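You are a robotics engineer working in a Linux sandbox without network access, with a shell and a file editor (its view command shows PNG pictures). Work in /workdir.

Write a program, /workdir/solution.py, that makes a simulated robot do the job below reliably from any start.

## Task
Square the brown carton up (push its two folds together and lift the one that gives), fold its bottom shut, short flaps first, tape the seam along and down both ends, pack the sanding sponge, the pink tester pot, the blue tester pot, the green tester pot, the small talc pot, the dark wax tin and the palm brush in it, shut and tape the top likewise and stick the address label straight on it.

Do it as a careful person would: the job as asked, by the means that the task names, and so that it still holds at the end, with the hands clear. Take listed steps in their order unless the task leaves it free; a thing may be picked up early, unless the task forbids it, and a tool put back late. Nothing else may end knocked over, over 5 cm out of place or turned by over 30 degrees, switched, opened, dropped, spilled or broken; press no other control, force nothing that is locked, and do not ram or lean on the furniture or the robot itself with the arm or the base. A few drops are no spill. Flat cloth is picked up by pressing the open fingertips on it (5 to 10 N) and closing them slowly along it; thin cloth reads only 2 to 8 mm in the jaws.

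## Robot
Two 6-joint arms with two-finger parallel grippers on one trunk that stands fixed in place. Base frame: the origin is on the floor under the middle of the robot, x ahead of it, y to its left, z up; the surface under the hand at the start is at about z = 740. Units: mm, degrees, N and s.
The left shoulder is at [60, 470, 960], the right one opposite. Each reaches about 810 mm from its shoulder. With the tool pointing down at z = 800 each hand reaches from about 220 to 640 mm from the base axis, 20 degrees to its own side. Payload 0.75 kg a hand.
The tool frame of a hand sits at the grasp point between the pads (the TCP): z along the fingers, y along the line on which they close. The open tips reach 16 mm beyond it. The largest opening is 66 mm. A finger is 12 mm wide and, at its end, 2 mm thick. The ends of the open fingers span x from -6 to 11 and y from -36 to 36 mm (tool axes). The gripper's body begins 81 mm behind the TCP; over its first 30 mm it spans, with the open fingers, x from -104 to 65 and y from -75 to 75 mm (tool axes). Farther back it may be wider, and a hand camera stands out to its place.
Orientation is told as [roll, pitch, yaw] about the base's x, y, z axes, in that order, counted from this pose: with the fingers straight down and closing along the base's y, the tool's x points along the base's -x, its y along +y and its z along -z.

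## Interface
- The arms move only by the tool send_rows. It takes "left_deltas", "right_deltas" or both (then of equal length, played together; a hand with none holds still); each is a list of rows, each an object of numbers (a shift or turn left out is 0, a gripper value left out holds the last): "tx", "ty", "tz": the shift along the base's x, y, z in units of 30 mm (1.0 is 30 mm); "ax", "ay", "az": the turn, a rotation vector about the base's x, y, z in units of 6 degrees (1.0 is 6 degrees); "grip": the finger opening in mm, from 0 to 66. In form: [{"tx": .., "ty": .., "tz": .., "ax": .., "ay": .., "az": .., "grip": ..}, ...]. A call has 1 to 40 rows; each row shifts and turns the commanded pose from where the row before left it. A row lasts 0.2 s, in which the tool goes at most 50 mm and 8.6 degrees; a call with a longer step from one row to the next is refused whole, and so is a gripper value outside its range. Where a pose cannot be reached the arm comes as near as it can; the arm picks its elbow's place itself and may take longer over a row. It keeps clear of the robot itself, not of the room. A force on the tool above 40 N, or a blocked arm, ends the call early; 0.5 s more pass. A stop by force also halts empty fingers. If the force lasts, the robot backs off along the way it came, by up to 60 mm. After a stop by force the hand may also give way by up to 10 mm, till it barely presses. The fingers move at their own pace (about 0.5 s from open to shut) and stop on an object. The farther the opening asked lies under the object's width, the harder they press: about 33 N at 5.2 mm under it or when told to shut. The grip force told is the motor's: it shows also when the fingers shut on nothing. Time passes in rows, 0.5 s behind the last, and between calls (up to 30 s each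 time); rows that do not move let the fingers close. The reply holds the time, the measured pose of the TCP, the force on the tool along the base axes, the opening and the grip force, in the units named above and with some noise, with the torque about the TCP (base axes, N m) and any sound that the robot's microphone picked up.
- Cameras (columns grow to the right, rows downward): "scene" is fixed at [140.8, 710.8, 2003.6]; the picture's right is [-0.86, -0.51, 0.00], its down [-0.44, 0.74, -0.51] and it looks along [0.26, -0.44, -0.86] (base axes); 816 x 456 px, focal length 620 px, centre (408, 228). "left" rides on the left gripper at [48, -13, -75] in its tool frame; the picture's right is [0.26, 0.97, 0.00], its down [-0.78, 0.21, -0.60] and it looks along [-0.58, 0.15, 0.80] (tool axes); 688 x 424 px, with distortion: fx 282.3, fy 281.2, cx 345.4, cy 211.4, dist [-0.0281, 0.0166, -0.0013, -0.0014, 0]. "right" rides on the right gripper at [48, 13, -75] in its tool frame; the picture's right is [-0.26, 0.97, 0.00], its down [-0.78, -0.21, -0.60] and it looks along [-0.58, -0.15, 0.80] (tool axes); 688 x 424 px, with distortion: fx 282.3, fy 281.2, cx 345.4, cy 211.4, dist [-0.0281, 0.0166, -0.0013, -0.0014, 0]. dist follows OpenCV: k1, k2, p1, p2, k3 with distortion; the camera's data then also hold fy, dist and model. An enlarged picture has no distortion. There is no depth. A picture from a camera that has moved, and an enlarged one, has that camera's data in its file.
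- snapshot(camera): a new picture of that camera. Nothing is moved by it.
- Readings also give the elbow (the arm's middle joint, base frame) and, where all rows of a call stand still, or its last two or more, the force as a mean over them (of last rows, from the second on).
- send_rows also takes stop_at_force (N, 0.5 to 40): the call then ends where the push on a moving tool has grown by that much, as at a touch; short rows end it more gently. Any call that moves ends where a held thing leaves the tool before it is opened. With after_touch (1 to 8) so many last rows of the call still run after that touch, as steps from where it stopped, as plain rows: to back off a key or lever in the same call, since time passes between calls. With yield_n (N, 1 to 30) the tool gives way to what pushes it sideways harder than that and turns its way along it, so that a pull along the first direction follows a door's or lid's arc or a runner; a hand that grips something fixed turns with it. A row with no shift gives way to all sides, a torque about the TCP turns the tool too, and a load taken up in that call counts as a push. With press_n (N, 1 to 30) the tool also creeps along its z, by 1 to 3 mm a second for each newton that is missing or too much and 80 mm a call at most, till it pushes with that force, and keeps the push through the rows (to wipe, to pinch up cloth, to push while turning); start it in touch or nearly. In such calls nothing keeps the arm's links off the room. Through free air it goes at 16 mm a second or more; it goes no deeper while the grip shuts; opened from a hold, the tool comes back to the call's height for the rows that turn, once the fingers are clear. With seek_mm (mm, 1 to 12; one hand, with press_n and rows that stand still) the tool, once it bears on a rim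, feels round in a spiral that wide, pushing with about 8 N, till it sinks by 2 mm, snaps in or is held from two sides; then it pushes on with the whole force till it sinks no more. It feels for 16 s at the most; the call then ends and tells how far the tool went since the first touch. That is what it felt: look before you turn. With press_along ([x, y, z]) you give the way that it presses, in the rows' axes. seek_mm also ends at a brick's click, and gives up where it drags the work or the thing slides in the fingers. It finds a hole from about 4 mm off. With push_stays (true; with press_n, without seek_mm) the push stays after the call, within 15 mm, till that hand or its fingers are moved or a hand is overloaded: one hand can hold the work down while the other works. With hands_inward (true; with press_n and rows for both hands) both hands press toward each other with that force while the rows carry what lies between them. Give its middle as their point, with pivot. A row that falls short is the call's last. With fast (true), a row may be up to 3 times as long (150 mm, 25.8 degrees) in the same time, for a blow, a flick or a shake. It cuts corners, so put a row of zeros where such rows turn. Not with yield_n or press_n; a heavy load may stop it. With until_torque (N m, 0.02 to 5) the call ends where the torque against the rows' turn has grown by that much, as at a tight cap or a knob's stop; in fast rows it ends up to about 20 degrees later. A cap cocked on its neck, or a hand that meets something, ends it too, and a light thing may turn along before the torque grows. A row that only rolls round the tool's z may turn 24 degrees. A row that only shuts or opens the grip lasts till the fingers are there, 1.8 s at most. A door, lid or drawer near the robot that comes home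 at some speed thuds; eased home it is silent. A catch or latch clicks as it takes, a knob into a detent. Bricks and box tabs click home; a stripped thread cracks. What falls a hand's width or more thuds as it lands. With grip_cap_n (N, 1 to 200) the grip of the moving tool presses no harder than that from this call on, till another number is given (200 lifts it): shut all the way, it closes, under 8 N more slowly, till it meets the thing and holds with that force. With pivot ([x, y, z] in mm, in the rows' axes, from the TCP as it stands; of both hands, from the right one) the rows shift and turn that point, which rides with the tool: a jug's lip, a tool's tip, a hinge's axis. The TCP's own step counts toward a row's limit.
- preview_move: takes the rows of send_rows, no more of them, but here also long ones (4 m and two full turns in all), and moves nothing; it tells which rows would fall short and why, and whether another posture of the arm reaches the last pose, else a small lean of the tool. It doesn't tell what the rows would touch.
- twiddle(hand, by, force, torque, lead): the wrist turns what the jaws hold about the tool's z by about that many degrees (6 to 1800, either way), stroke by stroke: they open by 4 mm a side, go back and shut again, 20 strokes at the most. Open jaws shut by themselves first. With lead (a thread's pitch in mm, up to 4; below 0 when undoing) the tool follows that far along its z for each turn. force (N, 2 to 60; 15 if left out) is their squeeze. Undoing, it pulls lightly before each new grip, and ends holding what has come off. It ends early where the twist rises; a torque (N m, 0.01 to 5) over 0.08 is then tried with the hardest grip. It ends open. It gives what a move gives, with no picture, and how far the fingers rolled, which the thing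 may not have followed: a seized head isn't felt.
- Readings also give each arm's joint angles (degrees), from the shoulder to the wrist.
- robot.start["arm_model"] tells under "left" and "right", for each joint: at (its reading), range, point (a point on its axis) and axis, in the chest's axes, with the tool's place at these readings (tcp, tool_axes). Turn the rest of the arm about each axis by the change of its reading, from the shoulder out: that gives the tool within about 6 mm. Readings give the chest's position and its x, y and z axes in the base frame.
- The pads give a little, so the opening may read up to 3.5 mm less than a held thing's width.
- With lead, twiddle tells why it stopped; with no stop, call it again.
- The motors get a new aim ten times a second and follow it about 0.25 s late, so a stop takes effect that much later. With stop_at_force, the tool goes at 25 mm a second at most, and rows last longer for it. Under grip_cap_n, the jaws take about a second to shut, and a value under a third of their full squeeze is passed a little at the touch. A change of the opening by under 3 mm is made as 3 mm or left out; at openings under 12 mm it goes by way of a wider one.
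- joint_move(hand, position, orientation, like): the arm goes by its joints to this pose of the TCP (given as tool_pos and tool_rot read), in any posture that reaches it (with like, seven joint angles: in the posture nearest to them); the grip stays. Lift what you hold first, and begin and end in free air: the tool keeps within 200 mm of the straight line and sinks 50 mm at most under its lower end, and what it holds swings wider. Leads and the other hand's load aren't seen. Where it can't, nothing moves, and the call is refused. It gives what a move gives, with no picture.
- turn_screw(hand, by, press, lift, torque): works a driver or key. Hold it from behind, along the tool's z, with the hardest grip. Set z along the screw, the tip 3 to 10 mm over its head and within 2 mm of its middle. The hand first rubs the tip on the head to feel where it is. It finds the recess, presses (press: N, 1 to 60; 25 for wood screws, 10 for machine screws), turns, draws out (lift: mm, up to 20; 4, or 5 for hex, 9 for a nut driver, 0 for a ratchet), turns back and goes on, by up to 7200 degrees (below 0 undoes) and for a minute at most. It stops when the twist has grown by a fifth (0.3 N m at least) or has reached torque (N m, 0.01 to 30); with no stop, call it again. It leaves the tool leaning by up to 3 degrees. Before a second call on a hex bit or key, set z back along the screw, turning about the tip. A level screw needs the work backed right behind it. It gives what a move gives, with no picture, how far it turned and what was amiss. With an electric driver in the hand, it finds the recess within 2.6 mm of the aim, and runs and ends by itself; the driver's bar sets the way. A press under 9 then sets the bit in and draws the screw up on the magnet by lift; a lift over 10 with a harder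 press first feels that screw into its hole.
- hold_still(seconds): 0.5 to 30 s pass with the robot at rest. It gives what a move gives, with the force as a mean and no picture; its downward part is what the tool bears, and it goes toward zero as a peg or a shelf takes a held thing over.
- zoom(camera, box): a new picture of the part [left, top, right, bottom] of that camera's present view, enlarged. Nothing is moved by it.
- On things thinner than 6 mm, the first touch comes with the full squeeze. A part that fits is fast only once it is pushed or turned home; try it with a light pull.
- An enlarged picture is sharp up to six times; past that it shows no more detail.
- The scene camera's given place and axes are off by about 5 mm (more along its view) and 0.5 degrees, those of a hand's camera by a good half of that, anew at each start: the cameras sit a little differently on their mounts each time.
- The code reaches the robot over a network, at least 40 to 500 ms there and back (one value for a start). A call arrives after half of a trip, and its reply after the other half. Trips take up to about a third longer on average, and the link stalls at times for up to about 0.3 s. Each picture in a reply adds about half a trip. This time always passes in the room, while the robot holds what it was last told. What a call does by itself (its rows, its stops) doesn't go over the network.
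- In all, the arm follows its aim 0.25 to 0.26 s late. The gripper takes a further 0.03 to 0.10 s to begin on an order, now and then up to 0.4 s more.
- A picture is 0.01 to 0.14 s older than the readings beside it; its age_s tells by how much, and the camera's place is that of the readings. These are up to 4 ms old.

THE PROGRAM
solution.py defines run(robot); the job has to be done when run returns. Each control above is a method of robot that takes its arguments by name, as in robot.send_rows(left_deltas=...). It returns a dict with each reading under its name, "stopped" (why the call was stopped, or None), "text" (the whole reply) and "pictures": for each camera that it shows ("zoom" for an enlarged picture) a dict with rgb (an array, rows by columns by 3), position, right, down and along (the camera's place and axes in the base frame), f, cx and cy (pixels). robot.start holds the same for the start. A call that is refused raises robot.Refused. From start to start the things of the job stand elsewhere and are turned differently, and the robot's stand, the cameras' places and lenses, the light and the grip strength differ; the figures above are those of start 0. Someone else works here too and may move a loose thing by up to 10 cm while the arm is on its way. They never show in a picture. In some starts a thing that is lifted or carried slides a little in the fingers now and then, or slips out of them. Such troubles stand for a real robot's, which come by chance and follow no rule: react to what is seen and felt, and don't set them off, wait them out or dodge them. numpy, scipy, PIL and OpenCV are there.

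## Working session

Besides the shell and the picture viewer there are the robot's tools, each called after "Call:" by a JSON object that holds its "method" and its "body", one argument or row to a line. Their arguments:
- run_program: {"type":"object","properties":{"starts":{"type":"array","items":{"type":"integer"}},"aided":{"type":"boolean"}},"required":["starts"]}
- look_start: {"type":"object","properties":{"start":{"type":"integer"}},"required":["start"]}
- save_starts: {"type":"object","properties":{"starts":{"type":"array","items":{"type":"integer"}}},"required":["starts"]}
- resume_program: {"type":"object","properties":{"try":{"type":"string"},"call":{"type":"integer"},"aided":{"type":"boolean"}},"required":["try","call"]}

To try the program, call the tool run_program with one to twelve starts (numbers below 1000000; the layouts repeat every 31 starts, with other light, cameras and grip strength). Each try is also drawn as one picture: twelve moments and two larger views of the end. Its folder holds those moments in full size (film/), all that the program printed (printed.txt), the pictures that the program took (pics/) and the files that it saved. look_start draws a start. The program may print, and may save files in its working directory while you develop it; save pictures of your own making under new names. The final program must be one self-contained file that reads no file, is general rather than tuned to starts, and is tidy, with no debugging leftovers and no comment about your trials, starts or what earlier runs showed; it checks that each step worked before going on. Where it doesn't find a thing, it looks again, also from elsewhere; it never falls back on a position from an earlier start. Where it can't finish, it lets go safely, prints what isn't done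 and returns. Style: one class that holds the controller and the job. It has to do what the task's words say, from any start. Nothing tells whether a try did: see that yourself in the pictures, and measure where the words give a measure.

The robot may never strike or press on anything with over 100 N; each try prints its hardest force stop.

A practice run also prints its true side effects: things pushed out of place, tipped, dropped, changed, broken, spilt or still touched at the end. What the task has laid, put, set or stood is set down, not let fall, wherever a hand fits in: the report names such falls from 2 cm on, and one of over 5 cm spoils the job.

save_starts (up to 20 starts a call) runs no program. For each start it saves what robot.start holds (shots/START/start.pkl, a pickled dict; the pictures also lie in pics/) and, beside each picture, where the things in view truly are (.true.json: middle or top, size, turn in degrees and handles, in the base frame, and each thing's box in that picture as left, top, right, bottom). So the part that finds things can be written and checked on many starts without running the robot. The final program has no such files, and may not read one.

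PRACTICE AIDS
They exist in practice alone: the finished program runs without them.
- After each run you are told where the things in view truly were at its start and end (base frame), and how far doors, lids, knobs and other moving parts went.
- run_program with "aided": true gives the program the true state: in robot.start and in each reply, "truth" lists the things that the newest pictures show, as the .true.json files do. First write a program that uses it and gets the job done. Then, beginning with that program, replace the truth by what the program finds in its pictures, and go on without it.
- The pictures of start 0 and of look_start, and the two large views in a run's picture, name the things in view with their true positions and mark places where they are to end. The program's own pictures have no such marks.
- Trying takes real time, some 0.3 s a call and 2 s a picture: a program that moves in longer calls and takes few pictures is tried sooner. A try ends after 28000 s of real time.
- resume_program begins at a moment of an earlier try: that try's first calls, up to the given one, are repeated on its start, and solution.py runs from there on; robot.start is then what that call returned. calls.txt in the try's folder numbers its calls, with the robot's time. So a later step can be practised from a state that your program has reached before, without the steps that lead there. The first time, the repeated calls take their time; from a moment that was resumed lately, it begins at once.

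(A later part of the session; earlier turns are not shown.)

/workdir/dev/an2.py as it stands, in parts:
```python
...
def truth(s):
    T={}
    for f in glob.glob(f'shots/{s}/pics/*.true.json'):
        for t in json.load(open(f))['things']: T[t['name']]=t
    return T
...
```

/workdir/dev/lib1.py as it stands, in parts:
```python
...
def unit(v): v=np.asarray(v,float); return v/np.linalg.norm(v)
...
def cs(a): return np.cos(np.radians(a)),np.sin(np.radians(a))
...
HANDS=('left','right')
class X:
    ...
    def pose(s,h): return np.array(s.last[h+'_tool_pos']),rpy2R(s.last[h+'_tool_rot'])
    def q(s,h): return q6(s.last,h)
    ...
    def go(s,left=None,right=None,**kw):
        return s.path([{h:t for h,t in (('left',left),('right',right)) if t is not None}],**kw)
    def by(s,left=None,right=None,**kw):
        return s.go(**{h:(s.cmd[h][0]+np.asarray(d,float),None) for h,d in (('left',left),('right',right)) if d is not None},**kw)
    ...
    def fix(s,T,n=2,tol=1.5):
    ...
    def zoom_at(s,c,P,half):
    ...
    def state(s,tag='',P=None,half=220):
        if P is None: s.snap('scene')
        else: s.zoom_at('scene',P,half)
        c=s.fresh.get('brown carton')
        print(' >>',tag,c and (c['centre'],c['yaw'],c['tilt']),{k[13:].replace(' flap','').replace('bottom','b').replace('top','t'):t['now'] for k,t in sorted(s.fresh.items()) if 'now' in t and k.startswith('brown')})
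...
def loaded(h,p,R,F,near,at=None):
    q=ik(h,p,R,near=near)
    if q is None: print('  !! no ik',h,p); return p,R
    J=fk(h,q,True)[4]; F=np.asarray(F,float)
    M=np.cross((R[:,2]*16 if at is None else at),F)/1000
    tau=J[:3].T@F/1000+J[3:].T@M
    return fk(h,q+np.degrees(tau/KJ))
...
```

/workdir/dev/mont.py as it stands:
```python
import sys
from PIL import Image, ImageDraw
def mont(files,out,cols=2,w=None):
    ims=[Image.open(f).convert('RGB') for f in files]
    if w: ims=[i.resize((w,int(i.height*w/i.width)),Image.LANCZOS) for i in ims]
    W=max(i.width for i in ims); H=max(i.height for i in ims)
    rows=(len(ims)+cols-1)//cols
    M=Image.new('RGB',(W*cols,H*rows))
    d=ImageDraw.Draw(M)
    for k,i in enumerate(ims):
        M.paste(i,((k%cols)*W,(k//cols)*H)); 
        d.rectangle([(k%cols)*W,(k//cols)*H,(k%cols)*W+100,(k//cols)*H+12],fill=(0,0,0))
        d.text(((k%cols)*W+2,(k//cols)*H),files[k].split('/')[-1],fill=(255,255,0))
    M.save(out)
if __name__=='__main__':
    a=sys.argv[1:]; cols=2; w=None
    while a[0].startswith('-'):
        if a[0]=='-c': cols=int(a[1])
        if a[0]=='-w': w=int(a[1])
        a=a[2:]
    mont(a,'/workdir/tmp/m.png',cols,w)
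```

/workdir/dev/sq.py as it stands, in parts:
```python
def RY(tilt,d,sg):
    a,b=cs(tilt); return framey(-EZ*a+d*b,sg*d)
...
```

```bash
cd /workdir; ls; ls dev runs; cat dev/kin.py; cat dev/lib1.py; cat dev/mk.sh; cat dev/sq.py; cat dev/e.py
```

```text
dev
pics
runs
shots
solution.py
start0
tmp
dev:
L.py
an1.py
an2.py
e.py
e1.py
kin.py
lib0.py
lib1.py
mk.sh
mont.py
sq.py

runs:
002_start9
003_start3
004_start3
005_start1
006_start18
007_start11
008_start14
009_start9
010_start9
011_start9
import numpy as np
from scipy.spatial.transform import Rotation as Rot
SIDE={'left':-1.,'right':1.}
SH={'left':np.array([60.,470,960]),'right':np.array([60.,-470,960])}
L1,L2,L3,OFF=305.9,300.,200.,11.25
LO=np.array([-175,-104,2,-175,-105,-175.]); HI=np.array([175,70,178,175,126,175.])
def rx(a):
    c,s=np.cos(np.radians(a)),np.sin(np.radians(a)); return np.array([[1,0,0],[0,c,-s],[0,s,c]])
def ry(a):
    c,s=np.cos(np.radians(a)),np.sin(np.radians(a)); return np.array([[c,0,s],[0,1,0],[-s,0,c]])
def rz(a):
    c,s=np.cos(np.radians(a)),np.sin(np.radians(a)); return np.array([[c,-s,0],[s,c,0],[0,0,1]])
def fk(h,q,full=False):
    s=SIDE[h]; A=rz(s*q[0]); e=SH[h]+A@ry(q[1]+OFF)[:,2]*L1
    B=A@ry(q[1]+q[2]); w=e+B[:,2]*L2
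    C=B@rz(s*q[3]); D=C@ry(q[4]); R=D@rz(s*q[5]); p=w+R[:,2]*L3
    if full:
        ax=[s*A[:,2],A[:,1],A[:,1],s*B[:,2],C[:,1],s*D[:,2]]; pt=[SH[h],SH[h],e,w,w,w]
        J=np.array([np.r_[np.cross(a,p-o),a] for a,o in zip(ax,pt)]).T
        return p,R,e,w,J
    return p,R
def ik(h,p,R,flip=False,near=None):
    s=SIDE[h]; w=np.asarray(p,float)-R[:,2]*L3-SH[h]
    q0=np.degrees(np.arctan2(w[1],w[0])); r=np.hypot(w[0],w[1]); d=np.hypot(r,w[2])
    c=(d*d-L1*L1-L2*L2)/(2*L1*L2)
    if abs(c)>1: return None
    g=np.arccos(c); a=np.degrees(np.arctan2(r,w[2])-np.arctan2(L2*np.sin(g),L1+L2*np.cos(g)))
    q1=a-OFF; q2=np.degrees(g)+OFF
    M=(rz(q0)@ry(q1+q2)).T@R
    b=np.degrees(np.arccos(np.clip(M[2,2],-1,1)))
    u=np.degrees(np.arctan2(M[1,2],M[0,2])); v=np.degrees(np.arctan2(M[2,1],-M[2,0]))
    w180=lambda x:(x+180)%360-180
    A=np.array([s*q0,q1,q2,s*u,b,s*v]); B=np.array([s*q0,q1,q2,w180(s*u+180),-b,w180(s*v+180)])
    if near is not None:
        for Q in (A,B): Q[[3,5]]=near[[3,5]]+w180(Q[[3,5]]-near[[3,5]])
        return A if np.abs(A-near).sum()<=np.abs(B-near).sum() else B
    return B if flip else A
def margin(q): return -99 if q is None else float(np.min(np.minimum(q-LO,HI-q)))
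def q6(r,h): return np.delete(np.array(r[h+'_joint angles'],float),2)
import pickle, time, cv2
R0=np.diag([-1.,1.,-1.]); EX,EY,EZ=np.eye(3)
def rpy2R(r): return Rot.from_euler('xyz',r,degrees=True).as_matrix()@R0
def R2rpy(R): return Rot.from_matrix(R@R0.T).as_euler('xyz',degrees=True)
def rotv(v): return Rot.from_rotvec(np.radians(np.asarray(v,float))).as_matrix()
def vrot(R): return np.degrees(Rot.from_matrix(R).as_rotvec())
def unit(v): v=np.asarray(v,float); return v/np.linalg.norm(v)
def frame(z,x):
    z=unit(z); x=np.asarray(x,float); x=unit(x-z*(x@z))
    return np.column_stack([x,np.cross(z,x),z])
def framey(z,y): return frame(z,np.cross(y,z))
def cs(a): return np.cos(np.radians(a)),np.sin(np.radians(a))
np.set_printoptions(precision=1,suppress=True,linewidth=200)
HANDS=('left','right')
class X:
    def __init__(s,robot):
        s.r=robot; s.last=robot.start; s.truth={}; s.note(robot.start); s.verbose=True
        if 'left_tool_pos' not in s.last: s.last=robot.send_rows(left_deltas=[{}])
        s.cmd={h:s.pose(h) for h in HANDS}
        s.scene=robot.start.get('pictures',{}).get('scene')
    def note(s,r):
        s.fresh={t['name']:t for t in r.get('truth',[])}
        s.truth.update(s.fresh)
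    def pose(s,h): return np.array(s.last[h+'_tool_pos']),rpy2R(s.last[h+'_tool_rot'])
    def q(s,h): return q6(s.last,h)
    def path(s,ways,step=30,astep=6,pad=0,tag='',**kw):
        """ways: list of dict hand->(p,R[,grip])"""
        if isinstance(ways,dict): ways=[ways]
        hs=[h for h in HANDS if any(h in w for w in ways)]
        cur={h:s.cmd[h] for h in hs}; seq=[]; qn={h:s.q(h) for h in hs}
        for w in ways:
            n=w.get('n',1); T={}
            for h in hs:
                t=w.get(h,(None,None)); p0,Ra=cur[h]
                p=p0 if t[0] is None else np.asarray(t[0],float); R=Ra if t[1] is None else t[1]
                T[h]=(p-p0,vrot(R@Ra.T),t[2] if len(t)>2 else None)
                n=max(n,int(np.ceil(np.linalg.norm(T[h][0])/w.get('step',step)-1e-6)),int(np.ceil(np.linalg.norm(T[h][1])/astep-1e-6)))
            for i in range(1,n+1):
                seq.append({h:(cur[h][0]+T[h][0]*i/n,rotv(T[h][1]*i/n)@cur[h][1],T[h][2]) for h in hs})
            cur={h:seq[-1][h][:2] for h in hs}
        seq+=[{h:(*cur[h],None) for h in hs}]*pad
        warned=set()
        for k,e in enumerate(seq):
            for h in hs:
                q=ik(h,*e[h][:2],near=qn[h])
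                if margin(q)<0 and h not in warned: print('  !! IK',h,k,e[h][0],q); warned.add(h)
                if q is not None: qn[h]=q
        for i in range(0,len(seq),40):
            part=seq[i:i+40]; rows={}
            for h in hs:
                p0,Ra=s.cmd[h]; rows[h]=[]
                for e in part:
                    p,R,g=e[h]; d=(p-p0)/30; a=vrot(R@Ra.T)/6
                    row={k:float(v) for k,v in zip(('tx','ty','tz','ax','ay','az'),(*d,*a)) if abs(v)>1e-7}
                    if g is not None: row['grip']=float(g)
                    rows[h].append(row); p0,Ra=p,R
            r=s.r.send_rows(**{h+'_deltas':v for h,v in rows.items()},**kw)
            s.last=r
            if r['stopped']:
                import re
                m=re.search(r'row (\d+)',r['stopped']); k=int(m.group(1))-1 if m else len(part)-1
                for h in hs:
                    a=s.cmd[h][0] if k==0 else part[k-1][h][0]; b=part[k][h][0]; p=s.pose(h)[0]
                    if np.linalg.norm(b-a)>1e-6: d=unit(b-a); s.cmd[h]=(a+d*((p-a)@d),part[k][h][1])
                    else: s.cmd[h]=part[k][h][:2]
                break
            for h in hs: s.cmd[h]=part[-1][h][:2]
        if s.verbose:
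            for h in hs:
                p,R=s.pose(h); t=s.cmd[h]
                print(f"{tag} t={r['time_s']} {h[0]}",p,'err',p-t[0],vrot(R@t[1].T),'F',r[h+'_contact_force'],'gap',r[h+'_finger_gap'],np.round(s.q(h)).astype(int),(r['stopped'] or '')[:90])
        return r
    def go(s,left=None,right=None,**kw):
        return s.path([{h:t for h,t in (('left',left),('right',right)) if t is not None}],**kw)
    def by(s,left=None,right=None,**kw):
        return s.go(**{h:(s.cmd[h][0]+np.asarray(d,float),None) for h,d in (('left',left),('right',right)) if d is not None},**kw)
    def grip(s,left=None,right=None,**kw):
        return s.go(**{h:(None,None,d) for h,d in (('left',left),('right',right)) if d is not None},pad=2,**kw)
    def fix(s,T,n=2,tol=1.5):
        v=s.verbose; s.verbose=False
        for _ in range(n):
            W={}
            for h,(p,R) in T.items():
                pm,Rm=s.pose(h); e=np.asarray(p)-pm; a=vrot(R@Rm.T)
                if np.linalg.norm(e)>tol or np.linalg.norm(a)>0.7: W[h]=(s.cmd[h][0]+e,rotv(a)@s.cmd[h][1])
            if not W: break
            s.path([W])
        s.verbose=v
    def snap(s,c):
        r=s.r.snapshot(camera=c); s.note(r)
        if c=='scene': s.scene=r['pictures']['scene']
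        return r['pictures'][c]
    def zoom_at(s,c,P,half):
        if c=='scene':
            if s.scene is None: s.snap('scene')
            cam=s.scene; H,W=456,816
        else:
            p,R=s.pose(c); g=SIDE[c]; H,W=424,688
            cam=dict(position=p+R@[48,13*g,-75],right=R@[-.26*g,.97,0],down=R@[-.78,-.21*g,-.6],along=R@[-.58,-.15*g,.8],f=282,cx=345,cy=211)
        d=np.asarray(P,float)-cam['position']; z=d@cam['along']
        u=cam['cx']+cam['f']*(d@cam['right'])/z; v=cam['cy']+cam['f']*(d@cam['down'])/z
        hh=min(half*cam['f']/z,H/2); hw=hh*W/H
        u=np.clip(u,hw,W-hw); v=np.clip(v,hh,H-hh)
        r=s.r.zoom(camera=c,box=[int(max(0,u-hw)),int(max(0,v-hh)),int(min(W,u+hw)),int(min(H,v+hh))]); s.note(r); return r['pictures']['zoom']
    def state(s,tag='',P=None,half=220):
        if P is None: s.snap('scene')
        else: s.zoom_at('scene',P,half)
        c=s.fresh.get('brown carton')
        print(' >>',tag,c and (c['centre'],c['yaw'],c['tilt']),{k[13:].replace(' flap','').replace('bottom','b').replace('top','t'):t['now'] for k,t in sorted(s.fresh.items()) if 'now' in t and k.startswith('brown')})
def lookpose(h,g,d,dist,x):
    """hand pose whose camera sees g from direction d (camera->g); x: rough tool x"""
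    s=SIDE[h]; al=unit([-0.58,-0.15*s,0.80]); up=np.array([0.78,0.21*s,0.6]); t=unit(al+0.35*up)
    A=frame(t,EX); B=frame(d,x); R=B@A.T
    return np.asarray(g,float)-unit(d)*dist-R@[48,13*s,-75],R
KJ=np.array([80,235,280,60,200,40.])
def loaded(h,p,R,F,near,at=None):
    q=ik(h,p,R,near=near)
    if q is None: print('  !! no ik',h,p); return p,R
    J=fk(h,q,True)[4]; F=np.asarray(F,float)
    M=np.cross((R[:,2]*16 if at is None else at),F)/1000
    tau=J[:3].T@F/1000+J[3:].T@M
    return fk(h,q+np.degrees(tau/KJ))
def jlog(x,h):
    q=x.q(h); J=fk(h,q,True)[4].copy(); J[:3]/=1000
    tau=J.T@np.r_[x.last[h+'_contact_force'],x.last[h+'_wrist_torque']]
    qc=ik(h,*x.cmd[h],near=q)
    return f"{h[0]} e {qc-q if qc is not None else None} tau {tau} F {x.last[h+'_contact_force']}"
#!/bin/bash
cd /workdir; cat dev/kin.py dev/lib1.py "$@" > solution.py
def RY(tilt,d,sg):
    a,b=cs(tilt); return framey(-EZ*a+d*b,sg*d)
def square(x,over=110):
    t=x.truth['brown carton']; c=np.array(t['centre']); c[2]=740
    u=np.array([*cs(t['yaw']),0]); v=np.cross(EZ,u)
    x.c,x.u,x.v=c,u,v
    RL=RY(15,u,-1); RR=RY(15,-u,1)
    tl=c-148*u; tr=c+240*u
    tip=lambda p,R: (p-R[:,2]*16,R)
    x.go(left=(*tip(tl+130*EZ,RL),0),right=(*tip(tr+130*EZ,RR),0))
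    x.go(left=tip(tl+30*EZ,RL),right=tip(tr+40*EZ,RR))
    x.fix({'left':tip(tl+30*EZ,RL),'right':tip(tr+40*EZ,RR)})
    x.by(left=[0,0,-50],step=4,stop_at_force=7,tag='touch')
    x.by(right=[0,0,-50],step=4,stop_at_force=7,tag='touch')
    x.state('touched',c+80*u)
    x.path([{'right':(x.cmd['right'][0]-5*EZ,None)},{'right':(x.cmd['right'][0]-5*EZ-30*u,None)}],step=6)
    x.state('dragged',c+80*u)
    c=np.array(x.truth['brown carton']['centre']); c[2]=740
    x.by(right=[0,0,35]); tr=c+302*u
    x.go(right=tip(tr+35*EZ,RR)); x.fix({'right':tip(tr+30*EZ,RR)})
    x.by(right=[0,0,-50],step=4,stop_at_force=7,tag='touch')
    x.by(left=u*15,right=-u*30,step=5)
    x.state('pushed',c+80*u)
    p0=x.cmd['right'][0]; pl=x.cmd['left'][0]+RL[:,2]*16
    for a in (10,25,45):
        ca,sa=cs(a); r=170; 
        x.go(right=(p0+u*(r*ca-170)+EZ*r*sa,None),step=10)
        x.state(a,c+80*u+[0,0,60])
    for a,tilt,h in ((65,30,10),(90,45,50),(over,65,70)):
        ca,sa=cs(a); 
        x.go(left=tip(pl+h*EZ+u*h*ca/sa,RY(tilt,u,-1)),right=tip(p0+RR[:,2]*16+u*(150*ca-170)+EZ*150*sa,RY(30,-u,1)),step=10)
        x.state(a,c+80*u+[0,0,60])
    x.by(right=u*120,left=-u*30,step=15)
    x.state('released',c+80*u+[0,0,60])
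    x.r.hold_still(seconds=5)
    x.state('later',c+80*u+[0,0,60])
def run(robot):
    x=X(robot); x.verbose=False
    tip=lambda p,R: (p-R[:,2]*16,R)
    for tl_,tr_,lift in ((30,5,'right'),(8,5,'right'),(30,30,'right'),(5,30,'left')):
        t=x.truth['brown carton']; c=np.array(t['centre']); c[2]=740
        u=np.array([*cs(t['yaw']),0]); v=np.cross(EZ,u)
        print('=====',tl_,tr_,lift,c)
        RL=RY(tl_,u,-1); RR=RY(tr_,-u,1)
        tl=c-140*u-25*v; tr=c+310*u-25*v
        x.go(left=(*tip(tl+100*EZ,RL),0),right=(*tip(tr+100*EZ,RR),0))
        x.go(left=tip(tl+25*EZ,RL),right=tip(tr+25*EZ,RR))
        x.fix({'left':tip(tl+25*EZ,RL),'right':tip(tr+25*EZ,RR)})
        x.by(left=[0,0,-50],step=4,stop_at_force=7)
        x.by(right=[0,0,-50],step=4,stop_at_force=7)
        P={'left':x.cmd['left'][0]+u*18,'right':x.cmd['right'][0]-u*18}; RS={'left':x.cmd['left'][1],'right':x.cmd['right'][1]}
        def sq(F,dz):
            return x.go(**{h:loaded(h,P[h]+EZ*(dz if h==lift else 0),RS[h],u*F*(1 if h=='left' else -1),x.q(h)) for h in HANDS},step=6,pad=3)
        sq(0,0); sq(6,0); sq(10,0)
        for F in (12,16,20,23,26):
            r=sq(F,25)
            x.zoom_at('scene',c+80*u,220)
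            a=x.fresh.get('brown carton left wall',{}).get('now') or 180-x.fresh.get('brown carton back wall',{}).get('now',999)
            print(F,a,x.fresh.get('brown carton',{}).get('centre'),jlog(x,'left'),jlog(x,'right'),r['stopped'] or '')
            if r['stopped'] or a>4: break
        sq(5,0)
        x.go(left=(x.pose('left')[0]-u*20+EZ*5,RL),right=(x.pose('right')[0]+u*20+EZ*5,RR),step=8)
        x.by(left=[0,0,80],right=[0,0,80])
        x.state()
```

View /workdir/start0/pics/000_scene.png

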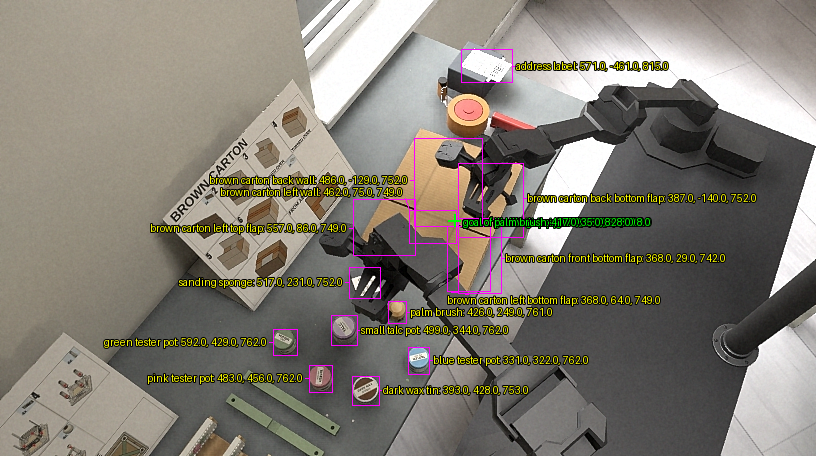

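```bash
cd /workdir; cat > dev/e.py <<'EOF'
def run(robot):
    x=X(robot); x.verbose=False
    tip=lambda p,R: (p-R[:,2]*16,R)
    tp=lambda h: x.pose(h)[0]+x.pose(h)[1][:,2]*16
    t=x.truth['brown carton']; c=np.array(t['centre']); c[2]=740
    u=np.array([*cs(t['yaw']),0]); v=np.cross(EZ,u)
    RL=RY(30,u,-1); RR=RY(5,-u,1)
    tl=c-140*u-0*v; tr=c+310*u-0*v
    x.go(left=(*tip(tl+100*EZ,RL),0),right=(*tip(tr+100*EZ,RR),0))
    x.go(left=tip(tl+25*EZ,RL),right=tip(tr+25*EZ,RR))
    x.fix({'left':tip(tl+25*EZ,RL),'right':tip(tr+25*EZ,RR)})
    x.by(left=[0,0,-50],step=4,stop_at_force=7)
    x.by(right=[0,0,-50],step=4,stop_at_force=7)
    A=tp('left'); C=tp('right'); A=c-122*u+EZ*(A[2]-740); C=c+292*u+EZ*(C[2]-740)
    print(A,C)
    def sq(F,th,tl=30,tr=5,lift=None,hl=0,pad=2):
        ca,sa=cs(th); Cn=C+u*170*(ca-1)+EZ*(170*sa if lift is None else lift); An=A+hl*(EZ+u*ca/max(sa,.5))
        d=unit(Cn-An)
        r=x.go(left=loaded('left',*tip(An,RY(tl,u,-1)),d*F,x.q('left')),right=loaded('right',*tip(Cn,RY(tr,-u,1)),-d*F,x.q('right')),step=8,pad=pad)
        return r
    def show(tag):
        x.zoom_at('scene',c+60*u+[0,0,60],260)
        a=x.fresh.get('brown carton left wall',{}).get('now') or 180-x.fresh.get('brown carton back wall',{}).get('now',999)
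        b=x.fresh.get('brown carton',{})
        l,r=tp('left'),tp('right')
        print(tag,'ang',a,b.get('centre'),b.get('tilt'),'L',np.array([(l-c)@u,(l-c)@v,l[2]]),'R',np.array([(r-c)@u,(r-c)@v,r[2]]),x.last['left_contact_force'],x.last['right_contact_force'],(x.last.get('stopped') or '')[:60])
        return a
    sq(0,0); sq(6,0); sq(12,0)
    for F in (18,22,25,28):
        sq(F,0,lift=25,pad=4)
        if show(F)>4: break
    for F,th,tl_ in ((18,14,30),(12,22,30),(8,35,32),(6,50,38),(5,70,45),(5,90,50),(5,102,50)):
        sq(F,th,tl_); show((F,th))
    x.by(right=u*40+EZ*10,step=10); show('back')
    x.by(right=u*60+EZ*40,step=10); show('free')
    robot.hold_still(seconds=5); show('later')
    x.state()
EOF
dev/mk.sh dev/sq.py dev/e.py
```

```text
(no output)
```

Call:
{"method": "run_program", "body": {
  "starts": [9],
  "aided": true
}}

```text
start 9: the program ran to its end; ended at 48 s after 38 calls; force stops 0; side effects: kit sponge is still touched; picture: runs/012_start9/film.png
truly, at the start (base frame, mm): brown carton middle [427.0, 141.0, 742.0], turned -87.0 degrees; sanding sponge middle [427.0, 377.0, 752.0], turned 69.0 degrees; brown carton inside top [377.0, 139.0, 828.0], turned -87.0 degrees; pink tester pot middle [332.0, 340.0, 762.0], turned -96.0 degrees; blue tester pot middle [435.0, 478.0, 762.0], turned 137.0 degrees; green tester pot middle [331.0, 558.0, 762.0], turned 155.0 degrees; small talc pot middle [517.0, 519.0, 762.0], turned -69.0 degrees; dark wax tin middle [302.0, 414.0, 753.0], turned -56.0 degrees; palm brush middle [270.0, 278.0, 761.0], turned 70.0 degrees; address label middle [518.0, -369.0, 815.0], turned -87.0 degrees; brown carton back bottom flap middle [337.0, -34.0, 752.0], turned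 to 0.0 degrees (shut 90.0, open 0.0); brown carton front bottom flap middle [328.0, 136.0, 742.0], turned to 0.0 degrees (shut 90.0, open 0.0); brown carton left bottom flap middle [330.0, 171.0, 749.0], turned to 0.0 degrees (shut 90.0, open 0.0); brown carton back wall middle [436.0, -28.0, 752.0], turned to 178.0 degrees (shut 90.0, open 0.0); brown carton left wall middle [425.0, 176.0, 749.0], turned to 2.0 degrees (shut 90.0, open 0.0); brown carton back top flap middle [534.0, -23.0, 752.0], turned to 0.0 degrees (shut 90.0, open 0.0)
truly, at the end (base frame, mm): brown carton middle [420.0, 92.0, 742.0], turned -82.0 degrees; sanding sponge middle [428.0, 377.0, 750.0], turned 69.0 degrees; brown carton inside top [371.0, 85.0, 828.0], turned -82.0 degrees; pink tester pot middle [332.0, 340.0, 762.0], turned -96.0 degrees; blue tester pot middle [435.0, 478.0, 762.0], turned 137.0 degrees; green tester pot middle [331.0, 558.0, 762.0], turned 155.0 degrees; small talc pot middle [517.0, 519.0, 762.0], turned -69.0 degrees; dark wax tin middle [302.0, 414.0, 753.0], turned -56.0 degrees; palm brush middle [270.0, 278.0, 761.0], turned 70.0 degrees; address label middle [518.0, -369.0, 815.0], turned -87.0 degrees; brown carton left wall middle [415.0, 127.0, 749.0], turned to 2.0 degrees (shut 90.0, open 0.0); brown carton left top flap middle [509.0, 140.0, 749.0], turned to 0.0 degrees (shut 90.0, open 0.0); brown carton left bottom flap middle [321.0, 113.0, 749.0], turned to 0.0 degrees (shut 90.0, open 0.0); brown carton front top flap middle [518.0, 105.0, 742.0], turned to 0.0 degrees (shut 90.0, open 0.0); brown carton front bottom flap middle [322.0, 78.0, 742.0], turned to 0.0 degrees (shut 90.0, open 0.0); brown carton back wall middle [443.0, -77.0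, 752.0], turned to 178.0 degrees (shut 90.0, open 0.0)
truly, parts that move: brown carton back bottom flap turns from 90 (shut) to 0 (open) degrees: 0 at the start, 0 to 0 on the way, 0 at the end; brown carton front bottom flap turns from 90 (shut) to 0 (open) degrees: 0 at the start, 0 to 0 on the way, 0 at the end; brown carton left bottom flap turns from 90 (shut) to 0 (open) degrees: 0 at the start, 0 to 0 on the way, 0 at the end; brown carton back wall turns from 90 (shut) to 0 (open) degrees: 178 at the start, 178 to 178 on the way, 178 at the end; brown carton left wall turns from 90 (shut) to 0 (open) degrees: 2 at the start, 2 to 2 on the way, 2 at the end; brown carton back top flap turns from 90 (shut) to 0 (open) degrees: 0 at the start, 0 to 0 on the way, 0 at the end; brown carton left top flap turns from 90 (shut) to 0 (open) degrees: 0 at the start, 0 to 0 on the way, 0 at the end; brown carton front top flap turns from 90 (shut) to 0 (open) degrees: 0 at the start, 0 to 0 on the way, 0 at the end
[420.6 262.8 743.1] [ 442.3 -150.6  759.8]
18 ang 2.0 [424.0, 109.0, 743.0] 1 L [-92.9 -14.4 749. ] R [246.9 -34.9 779.9] [-5.1, 3.1, 0.3] [1.7, 1.5, -5.3] 
22 ang 2.0 [423.0, 101.0, 744.0] 1 L [-84.6 -17.9 750.1] R [237.5 -42.3 782.1] [2.8, 0.9, -1.7] [0.6, 0.5, -4.8] 
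25 ang 2.0 [422.0, 97.0, 744.0] 1 L [-80.3 -19.7 750.8] R [230.5 -47.9 783.4] [-4.4, 3.9, 1.0] [3.6, 3.7, -5.2] 
28 ang 2.0 [420.0, 92.0, 744.0] 1 L [-75.1 -22.5 751.8] R [224.1 -52.2 784.6] [1.9, 2.3, 0.9] [3.2, 2.7, -5.0] 
(18, 14) ang 2.0 [420.0, 92.0, 742.0] 0 L [-87.4 -14.6 750.7] R [241.2 -37.6 795. ] [3.2, -1.7, -0.8] [1.4, 1.3, -5.4] 
(12, 22) ang 2.0 [420.0, 92.0, 742.0] 0 L [-98.   -9.2 749.6] R [248.2 -28.6 813.5] [3.1, -1.6, -0.3] [0.2, 1.1, -6.2] 
(8, 35) ang 2.0 [420.0, 92.0, 742.0] 0 L [-105.1   -3.7  750.6] R [238.8 -19.2 849.2] [1.5, -1.1, 1.6] [-2.4, -2.0, -5.1] 
(6, 50) ang 2.0 [420.0, 92.0, 742.0] 0 L [-108.9   -0.8  750.8] R [213.5 -15.1 891.1] [0.2, -0.4, 3.3] [-7.9, -8.3, -0.5] 
(5, 70) ang 2.0 [420.0, 92.0, 742.0] 0 L [-109.2   -0.4  752.5] R [165.5 -13.7 919.4] [-0.1, -0.9, 7.0] [-11.4, -13.9, -4.2] 
  !! no ik right [433.5  17.8 945.7]
  !! IK right 3 [430.2  -3.  939.9] None
(5, 90) ang 2.0 [420.0, 92.0, 742.0] 0 L [-109.3    0.6  756.1] R [145.5  -8.7 922.7] [-3.7, -0.1, 14.3] [-8.9, -10.6, -1.3] 
  !! no ik right [431.6  53.1 942. ]
  !! IK right 0 [433.1  24.8 944.9] None
(5, 102) ang 2.0 [420.0, 92.0, 742.0] 0 L [-109.3    0.6  756.2] R [143.2  -8.1 923.9] [-3.4, -1.0, 13.8] [-5.6, -7.5, -0.9] 
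  !! IK right 0 [432.   45.1 944. ] None
back ang 2.0 [420.0, 92.0, 742.0] 0 L [-109.4    0.8  756.2] R [181.9  -9.7 921.5] [-3.1, -0.9, 14.5] [14.2, 17.1, 2.1] 
  !! IK right 0 [434.1   5.6 957. ] None
free ang 2.0 [420.0, 92.0, 742.0] 0 L [-109.4    0.9  756.3] R [241.7  -8.1 963.8] [-3.3, 0.6, 14.6] [11.2, 11.5, 1.5] 
later ang 2.0 [420.0, 92.0, 742.0] 0 L [-109.4    0.9  756.3] R [241.7  -8.1 963.8] [-3.3, 0.6, 14.6] [11.2, 11.5, 1.5] 
 >>  ([420.0, 92.0, 742.0], -82.0, 0) {'back wall': 178.0, 'front b': 0.0, 'front t': 0.0, 'left b': 0.0, 'left t': 0.0, 'left wall': 2.0}
```

```bash
cd /workdir; cat > dev/e.py <<'EOF'
def run(robot):
    x=X(robot); x.verbose=False
    tip=lambda p,R: (p-R[:,2]*16,R)
    tp=lambda h: x.pose(h)[0]+x.pose(h)[1][:,2]*16
    t=x.truth['brown carton']; c=np.array(t['centre']); c[2]=740
    u=np.array([*cs(t['yaw']),0]); v=np.cross(EZ,u)
    RL=RY(30,u,-1); RR=RY(5,-u,1)
    tl=c-140*u-0*v; tr=c+306*u-0*v
    x.go(left=(*tip(tl+100*EZ,RL),0),right=(*tip(tr+100*EZ,RR),0))
    x.go(left=tip(tl+45*EZ,RL),right=tip(tr+45*EZ,RR))
    x.fix({'left':tip(tl+40*EZ,RL),'right':tip(tr+40*EZ,RR)})
    x.by(left=[0,0,-20],right=[0,0,-20],step=7)
    for h in HANDS:
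        for i in range(3):
            x.by(**{h:[0,0,-40]},step=4,stop_at_force=7)
            print(h,tp(h))
            if tp(h)[2]<750: break
    A=tp('left'); C=tp('right'); A=c-122*u+EZ*(A[2]-740); C=c+292*u+EZ*(C[2]-740)
    def sq(F,th,tl=30,tr=5,lift=None,hl=0,pad=2,sh=0):
        ca,sa=cs(th); Cn=C+u*(170*(ca-1)+sh)+EZ*(170*sa if lift is None else lift); An=A+hl*(EZ+u*ca/max(sa,.5))+u*sh
        d=unit(Cn-An)
        r=x.go(left=loaded('left',*tip(An,RY(tl,u,-1)),d*F,x.q('left')),right=loaded('right',*tip(Cn,RY(tr,-u,1)),-d*F,x.q('right')),step=8,pad=pad)
        return r
    def show(tag):
        x.zoom_at('scene',c+100*u+[0,0,60],260)
        a=x.fresh.get('brown carton left wall',{}).get('now') or 180-x.fresh.get('brown carton back wall',{}).get('now',999)
        b=x.fresh.get('brown carton',{})
        l,r=tp('left'),tp('right')
        print(tag,'ang',a,b.get('centre'),b.get('tilt'),'L',np.array([(l-c)@u,(l-c)@v,l[2]]),'R',np.array([(r-c)@u,(r-c)@v,r[2]]),x.last['left_contact_force'],x.last['right_contact_force'],(x.last.get('stopped') or '')[:60])
        return a
    sq(0,0); sq(6,0); sq(12,0)
    for F in (18,22,25,28):
        sq(F,0,lift=25,pad=4)
        if show(F)>4: break
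    else: return
    for F,th,tl_,tr_,sh in ((18,14,30,5,0),(12,22,30,5,5),(8,35,32,10,20),(6,50,38,15,50),(5,70,45,20,85),(5,90,50,25,110),(5,102,50,30,110)):
        sq(F,th,tl_,tr_,sh=sh); show((F,th))
    x.by(right=u*40+EZ*10,step=10); show('back')
    x.by(right=u*60+EZ*40,step=10); show('free')
    robot.hold_still(seconds=5); show('later')
    x.state()
EOF
dev/mk.sh dev/sq.py dev/e.py
```

```text
(no output)
```

Call:
{"method": "run_program", "body": {
  "starts": [9],
  "aided": true
}}

```text
start 9: the program ran to its end; ended at 26 s after 20 calls; force stops 0; side effects: kit carton is still touched; kit carton left is still touched; picture: runs/013_start9/film.png
truly, at the start (base frame, mm): brown carton middle [427.0, 141.0, 742.0], turned -87.0 degrees; sanding sponge middle [427.0, 377.0, 752.0], turned 69.0 degrees; brown carton inside top [377.0, 139.0, 828.0], turned -87.0 degrees; pink tester pot middle [332.0, 340.0, 762.0], turned -96.0 degrees; blue tester pot middle [435.0, 478.0, 762.0], turned 137.0 degrees; green tester pot middle [331.0, 558.0, 762.0], turned 155.0 degrees; small talc pot middle [517.0, 519.0, 762.0], turned -69.0 degrees; dark wax tin middle [302.0, 414.0, 753.0], turned -56.0 degrees; palm brush middle [270.0, 278.0, 761.0], turned 70.0 degrees; address label middle [518.0, -369.0, 815.0], turned -87.0 degrees; brown carton back bottom flap middle [337.0, -34.0, 752.0], turned to 0.0 degrees (shut 90.0, open 0.0); brown carton front bottom flap middle [328.0, 136.0, 742.0], turned to 0.0 degrees (shut 90.0, open 0.0); brown carton left bottom flap middle [330.0, 171.0, 749.0], turned to 0.0 degrees (shut 90.0, open 0.0); brown carton back wall middle [436.0, -28.0, 752.0], turned to 178.0 degrees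 (shut 90.0, open 0.0); brown carton left wall middle [425.0, 176.0, 749.0], turned to 2.0 degrees (shut 90.0, open 0.0); brown carton back top flap middle [534.0, -23.0, 752.0], turned to 0.0 degrees (shut 90.0, open 0.0)
truly, at the end (base frame, mm): brown carton middle [418.0, 94.0, 744.0], turned -81.0 degrees; sanding sponge middle [427.0, 377.0, 752.0], turned 69.0 degrees; brown carton inside top [369.0, 84.0, 831.0], turned -81.0 degrees; pink tester pot middle [332.0, 340.0, 762.0], turned -96.0 degrees; blue tester pot middle [435.0, 478.0, 762.0], turned 137.0 degrees; green tester pot middle [331.0, 558.0, 762.0], turned 155.0 degrees; small talc pot middle [517.0, 519.0, 762.0], turned -69.0 degrees; dark wax tin middle [302.0, 414.0, 753.0], turned -56.0 degrees; palm brush middle [270.0, 278.0, 761.0], turned 70.0 degrees; brown carton back bottom flap middle [347.0, -90.0, 751.0], turned to 0.0 degrees (shut 90.0, open 0.0); brown carton back wall middle [444.0, -74.0, 751.0], turned to 178.0 degrees (shut 90.0, open 0.0); brown carton left wall middle [412.0, 128.0, 752.0], turned to 2.0 degrees (shut 90.0, open 0.0); brown carton left bottom flap middle [318.0, 113.0, 752.0], turned to 0.0 degrees (shut 90.0, open 0.0); brown carton left top flap middle [506.0, 143.0, 752.0], turned to 0.0 degrees (shut 90.0, open 0.0); brown carton front bottom flap middle [320.0, 78.0, 744.0], turned to 0.0 degrees (shut 90.0, open 0.0); brown carton back top flap middle [542.0, -59.0, 751.0], turned to 0.0 degrees (shut 90.0, open 0.0)
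truly, parts that move: brown carton back bottom flap turns from 90 (shut) to 0 (open) degrees: 0 at the start, 0 to 0 on the way, 0 at the end; brown carton front bottom flap turns from 90 (shut) to 0 (open) degrees: 0 at the start, 0 to 0 on the way, 0 at the end; brown carton left bottom flap turns from 90 (shut) to 0 (open) degrees: 0 at the start, 0 to 0 on the way, 0 at the end; brown carton back wall turns from 90 (shut) to 0 (open) degrees: 178 at the start, 178 to 178 on the way, 178 at the end; brown carton left wall turns from 90 (shut) to 0 (open) degrees: 2 at the start, 2 to 2 on the way, 2 at the end; brown carton back top flap turns from 90 (shut) to 0 (open) degrees: 0 at the start, 0 to 0 on the way, 0 at the end; brown carton left top flap turns from 90 (shut) to 0 (open) degrees: 0 at the start, 0 to 0 on the way, 0 at the end
left [417.1 282.6 743.2]
right [ 440.3 -157.7  759.3]
right [ 440.8 -156.9  758.3]
right [ 441.  -156.9  757.5]
18 ang 2.0 [421.0, 111.0, 742.0] 0 L [-95.1 -18.4 747.4] R [248.5 -30.7 777.3] [-1.4, 1.8, -2.2] [2.9, 1.4, -5.5] 
22 ang 2.0 [420.0, 104.0, 743.0] 0 L [-88.2 -21.9 748.2] R [238.4 -39.4 778.6] [-3.6, 3.0, -1.2] [2.3, 1.3, -4.9] 
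25 ang 2.0 [419.0, 100.0, 743.0] 1 L [-82.8 -24.2 749.2] R [232.1 -43.2 780. ] [-1.0, 1.7, -1.6] [1.6, 1.1, -4.4] 
28 ang 2.0 [418.0, 94.0, 744.0] 1 L [-76.6 -26.8 751.4] R [223.6 -49.4 781.7] [-0.5, 2.6, 0.4] [-0.3, -1.2, -3.6]
```

```bash
cd /workdir; ls runs/013_start9/pics runs/013_start9/film; python3 dev/mont.py -c 2 -w 800 runs/013_start9/pics/*zoom.png
```

```text
runs/013_start9/film:
00_0s.png
01_0s.png
02_5s.png
03_5s.png
04_11s.png
05_11s.png
06_18s.png
07_18s.png
08_24s.png
09_24s.png
10_26s.png
11_26s.png

runs/013_start9/pics:
000_left.json
000_left.png
000_right.json
000_right.png
000_scene.json
000_scene.png
017_zoom.json
017_zoom.png
019_zoom.json
019_zoom.png
022_zoom.json
022_zoom.png
024_zoom.json
024_zoom.png
```

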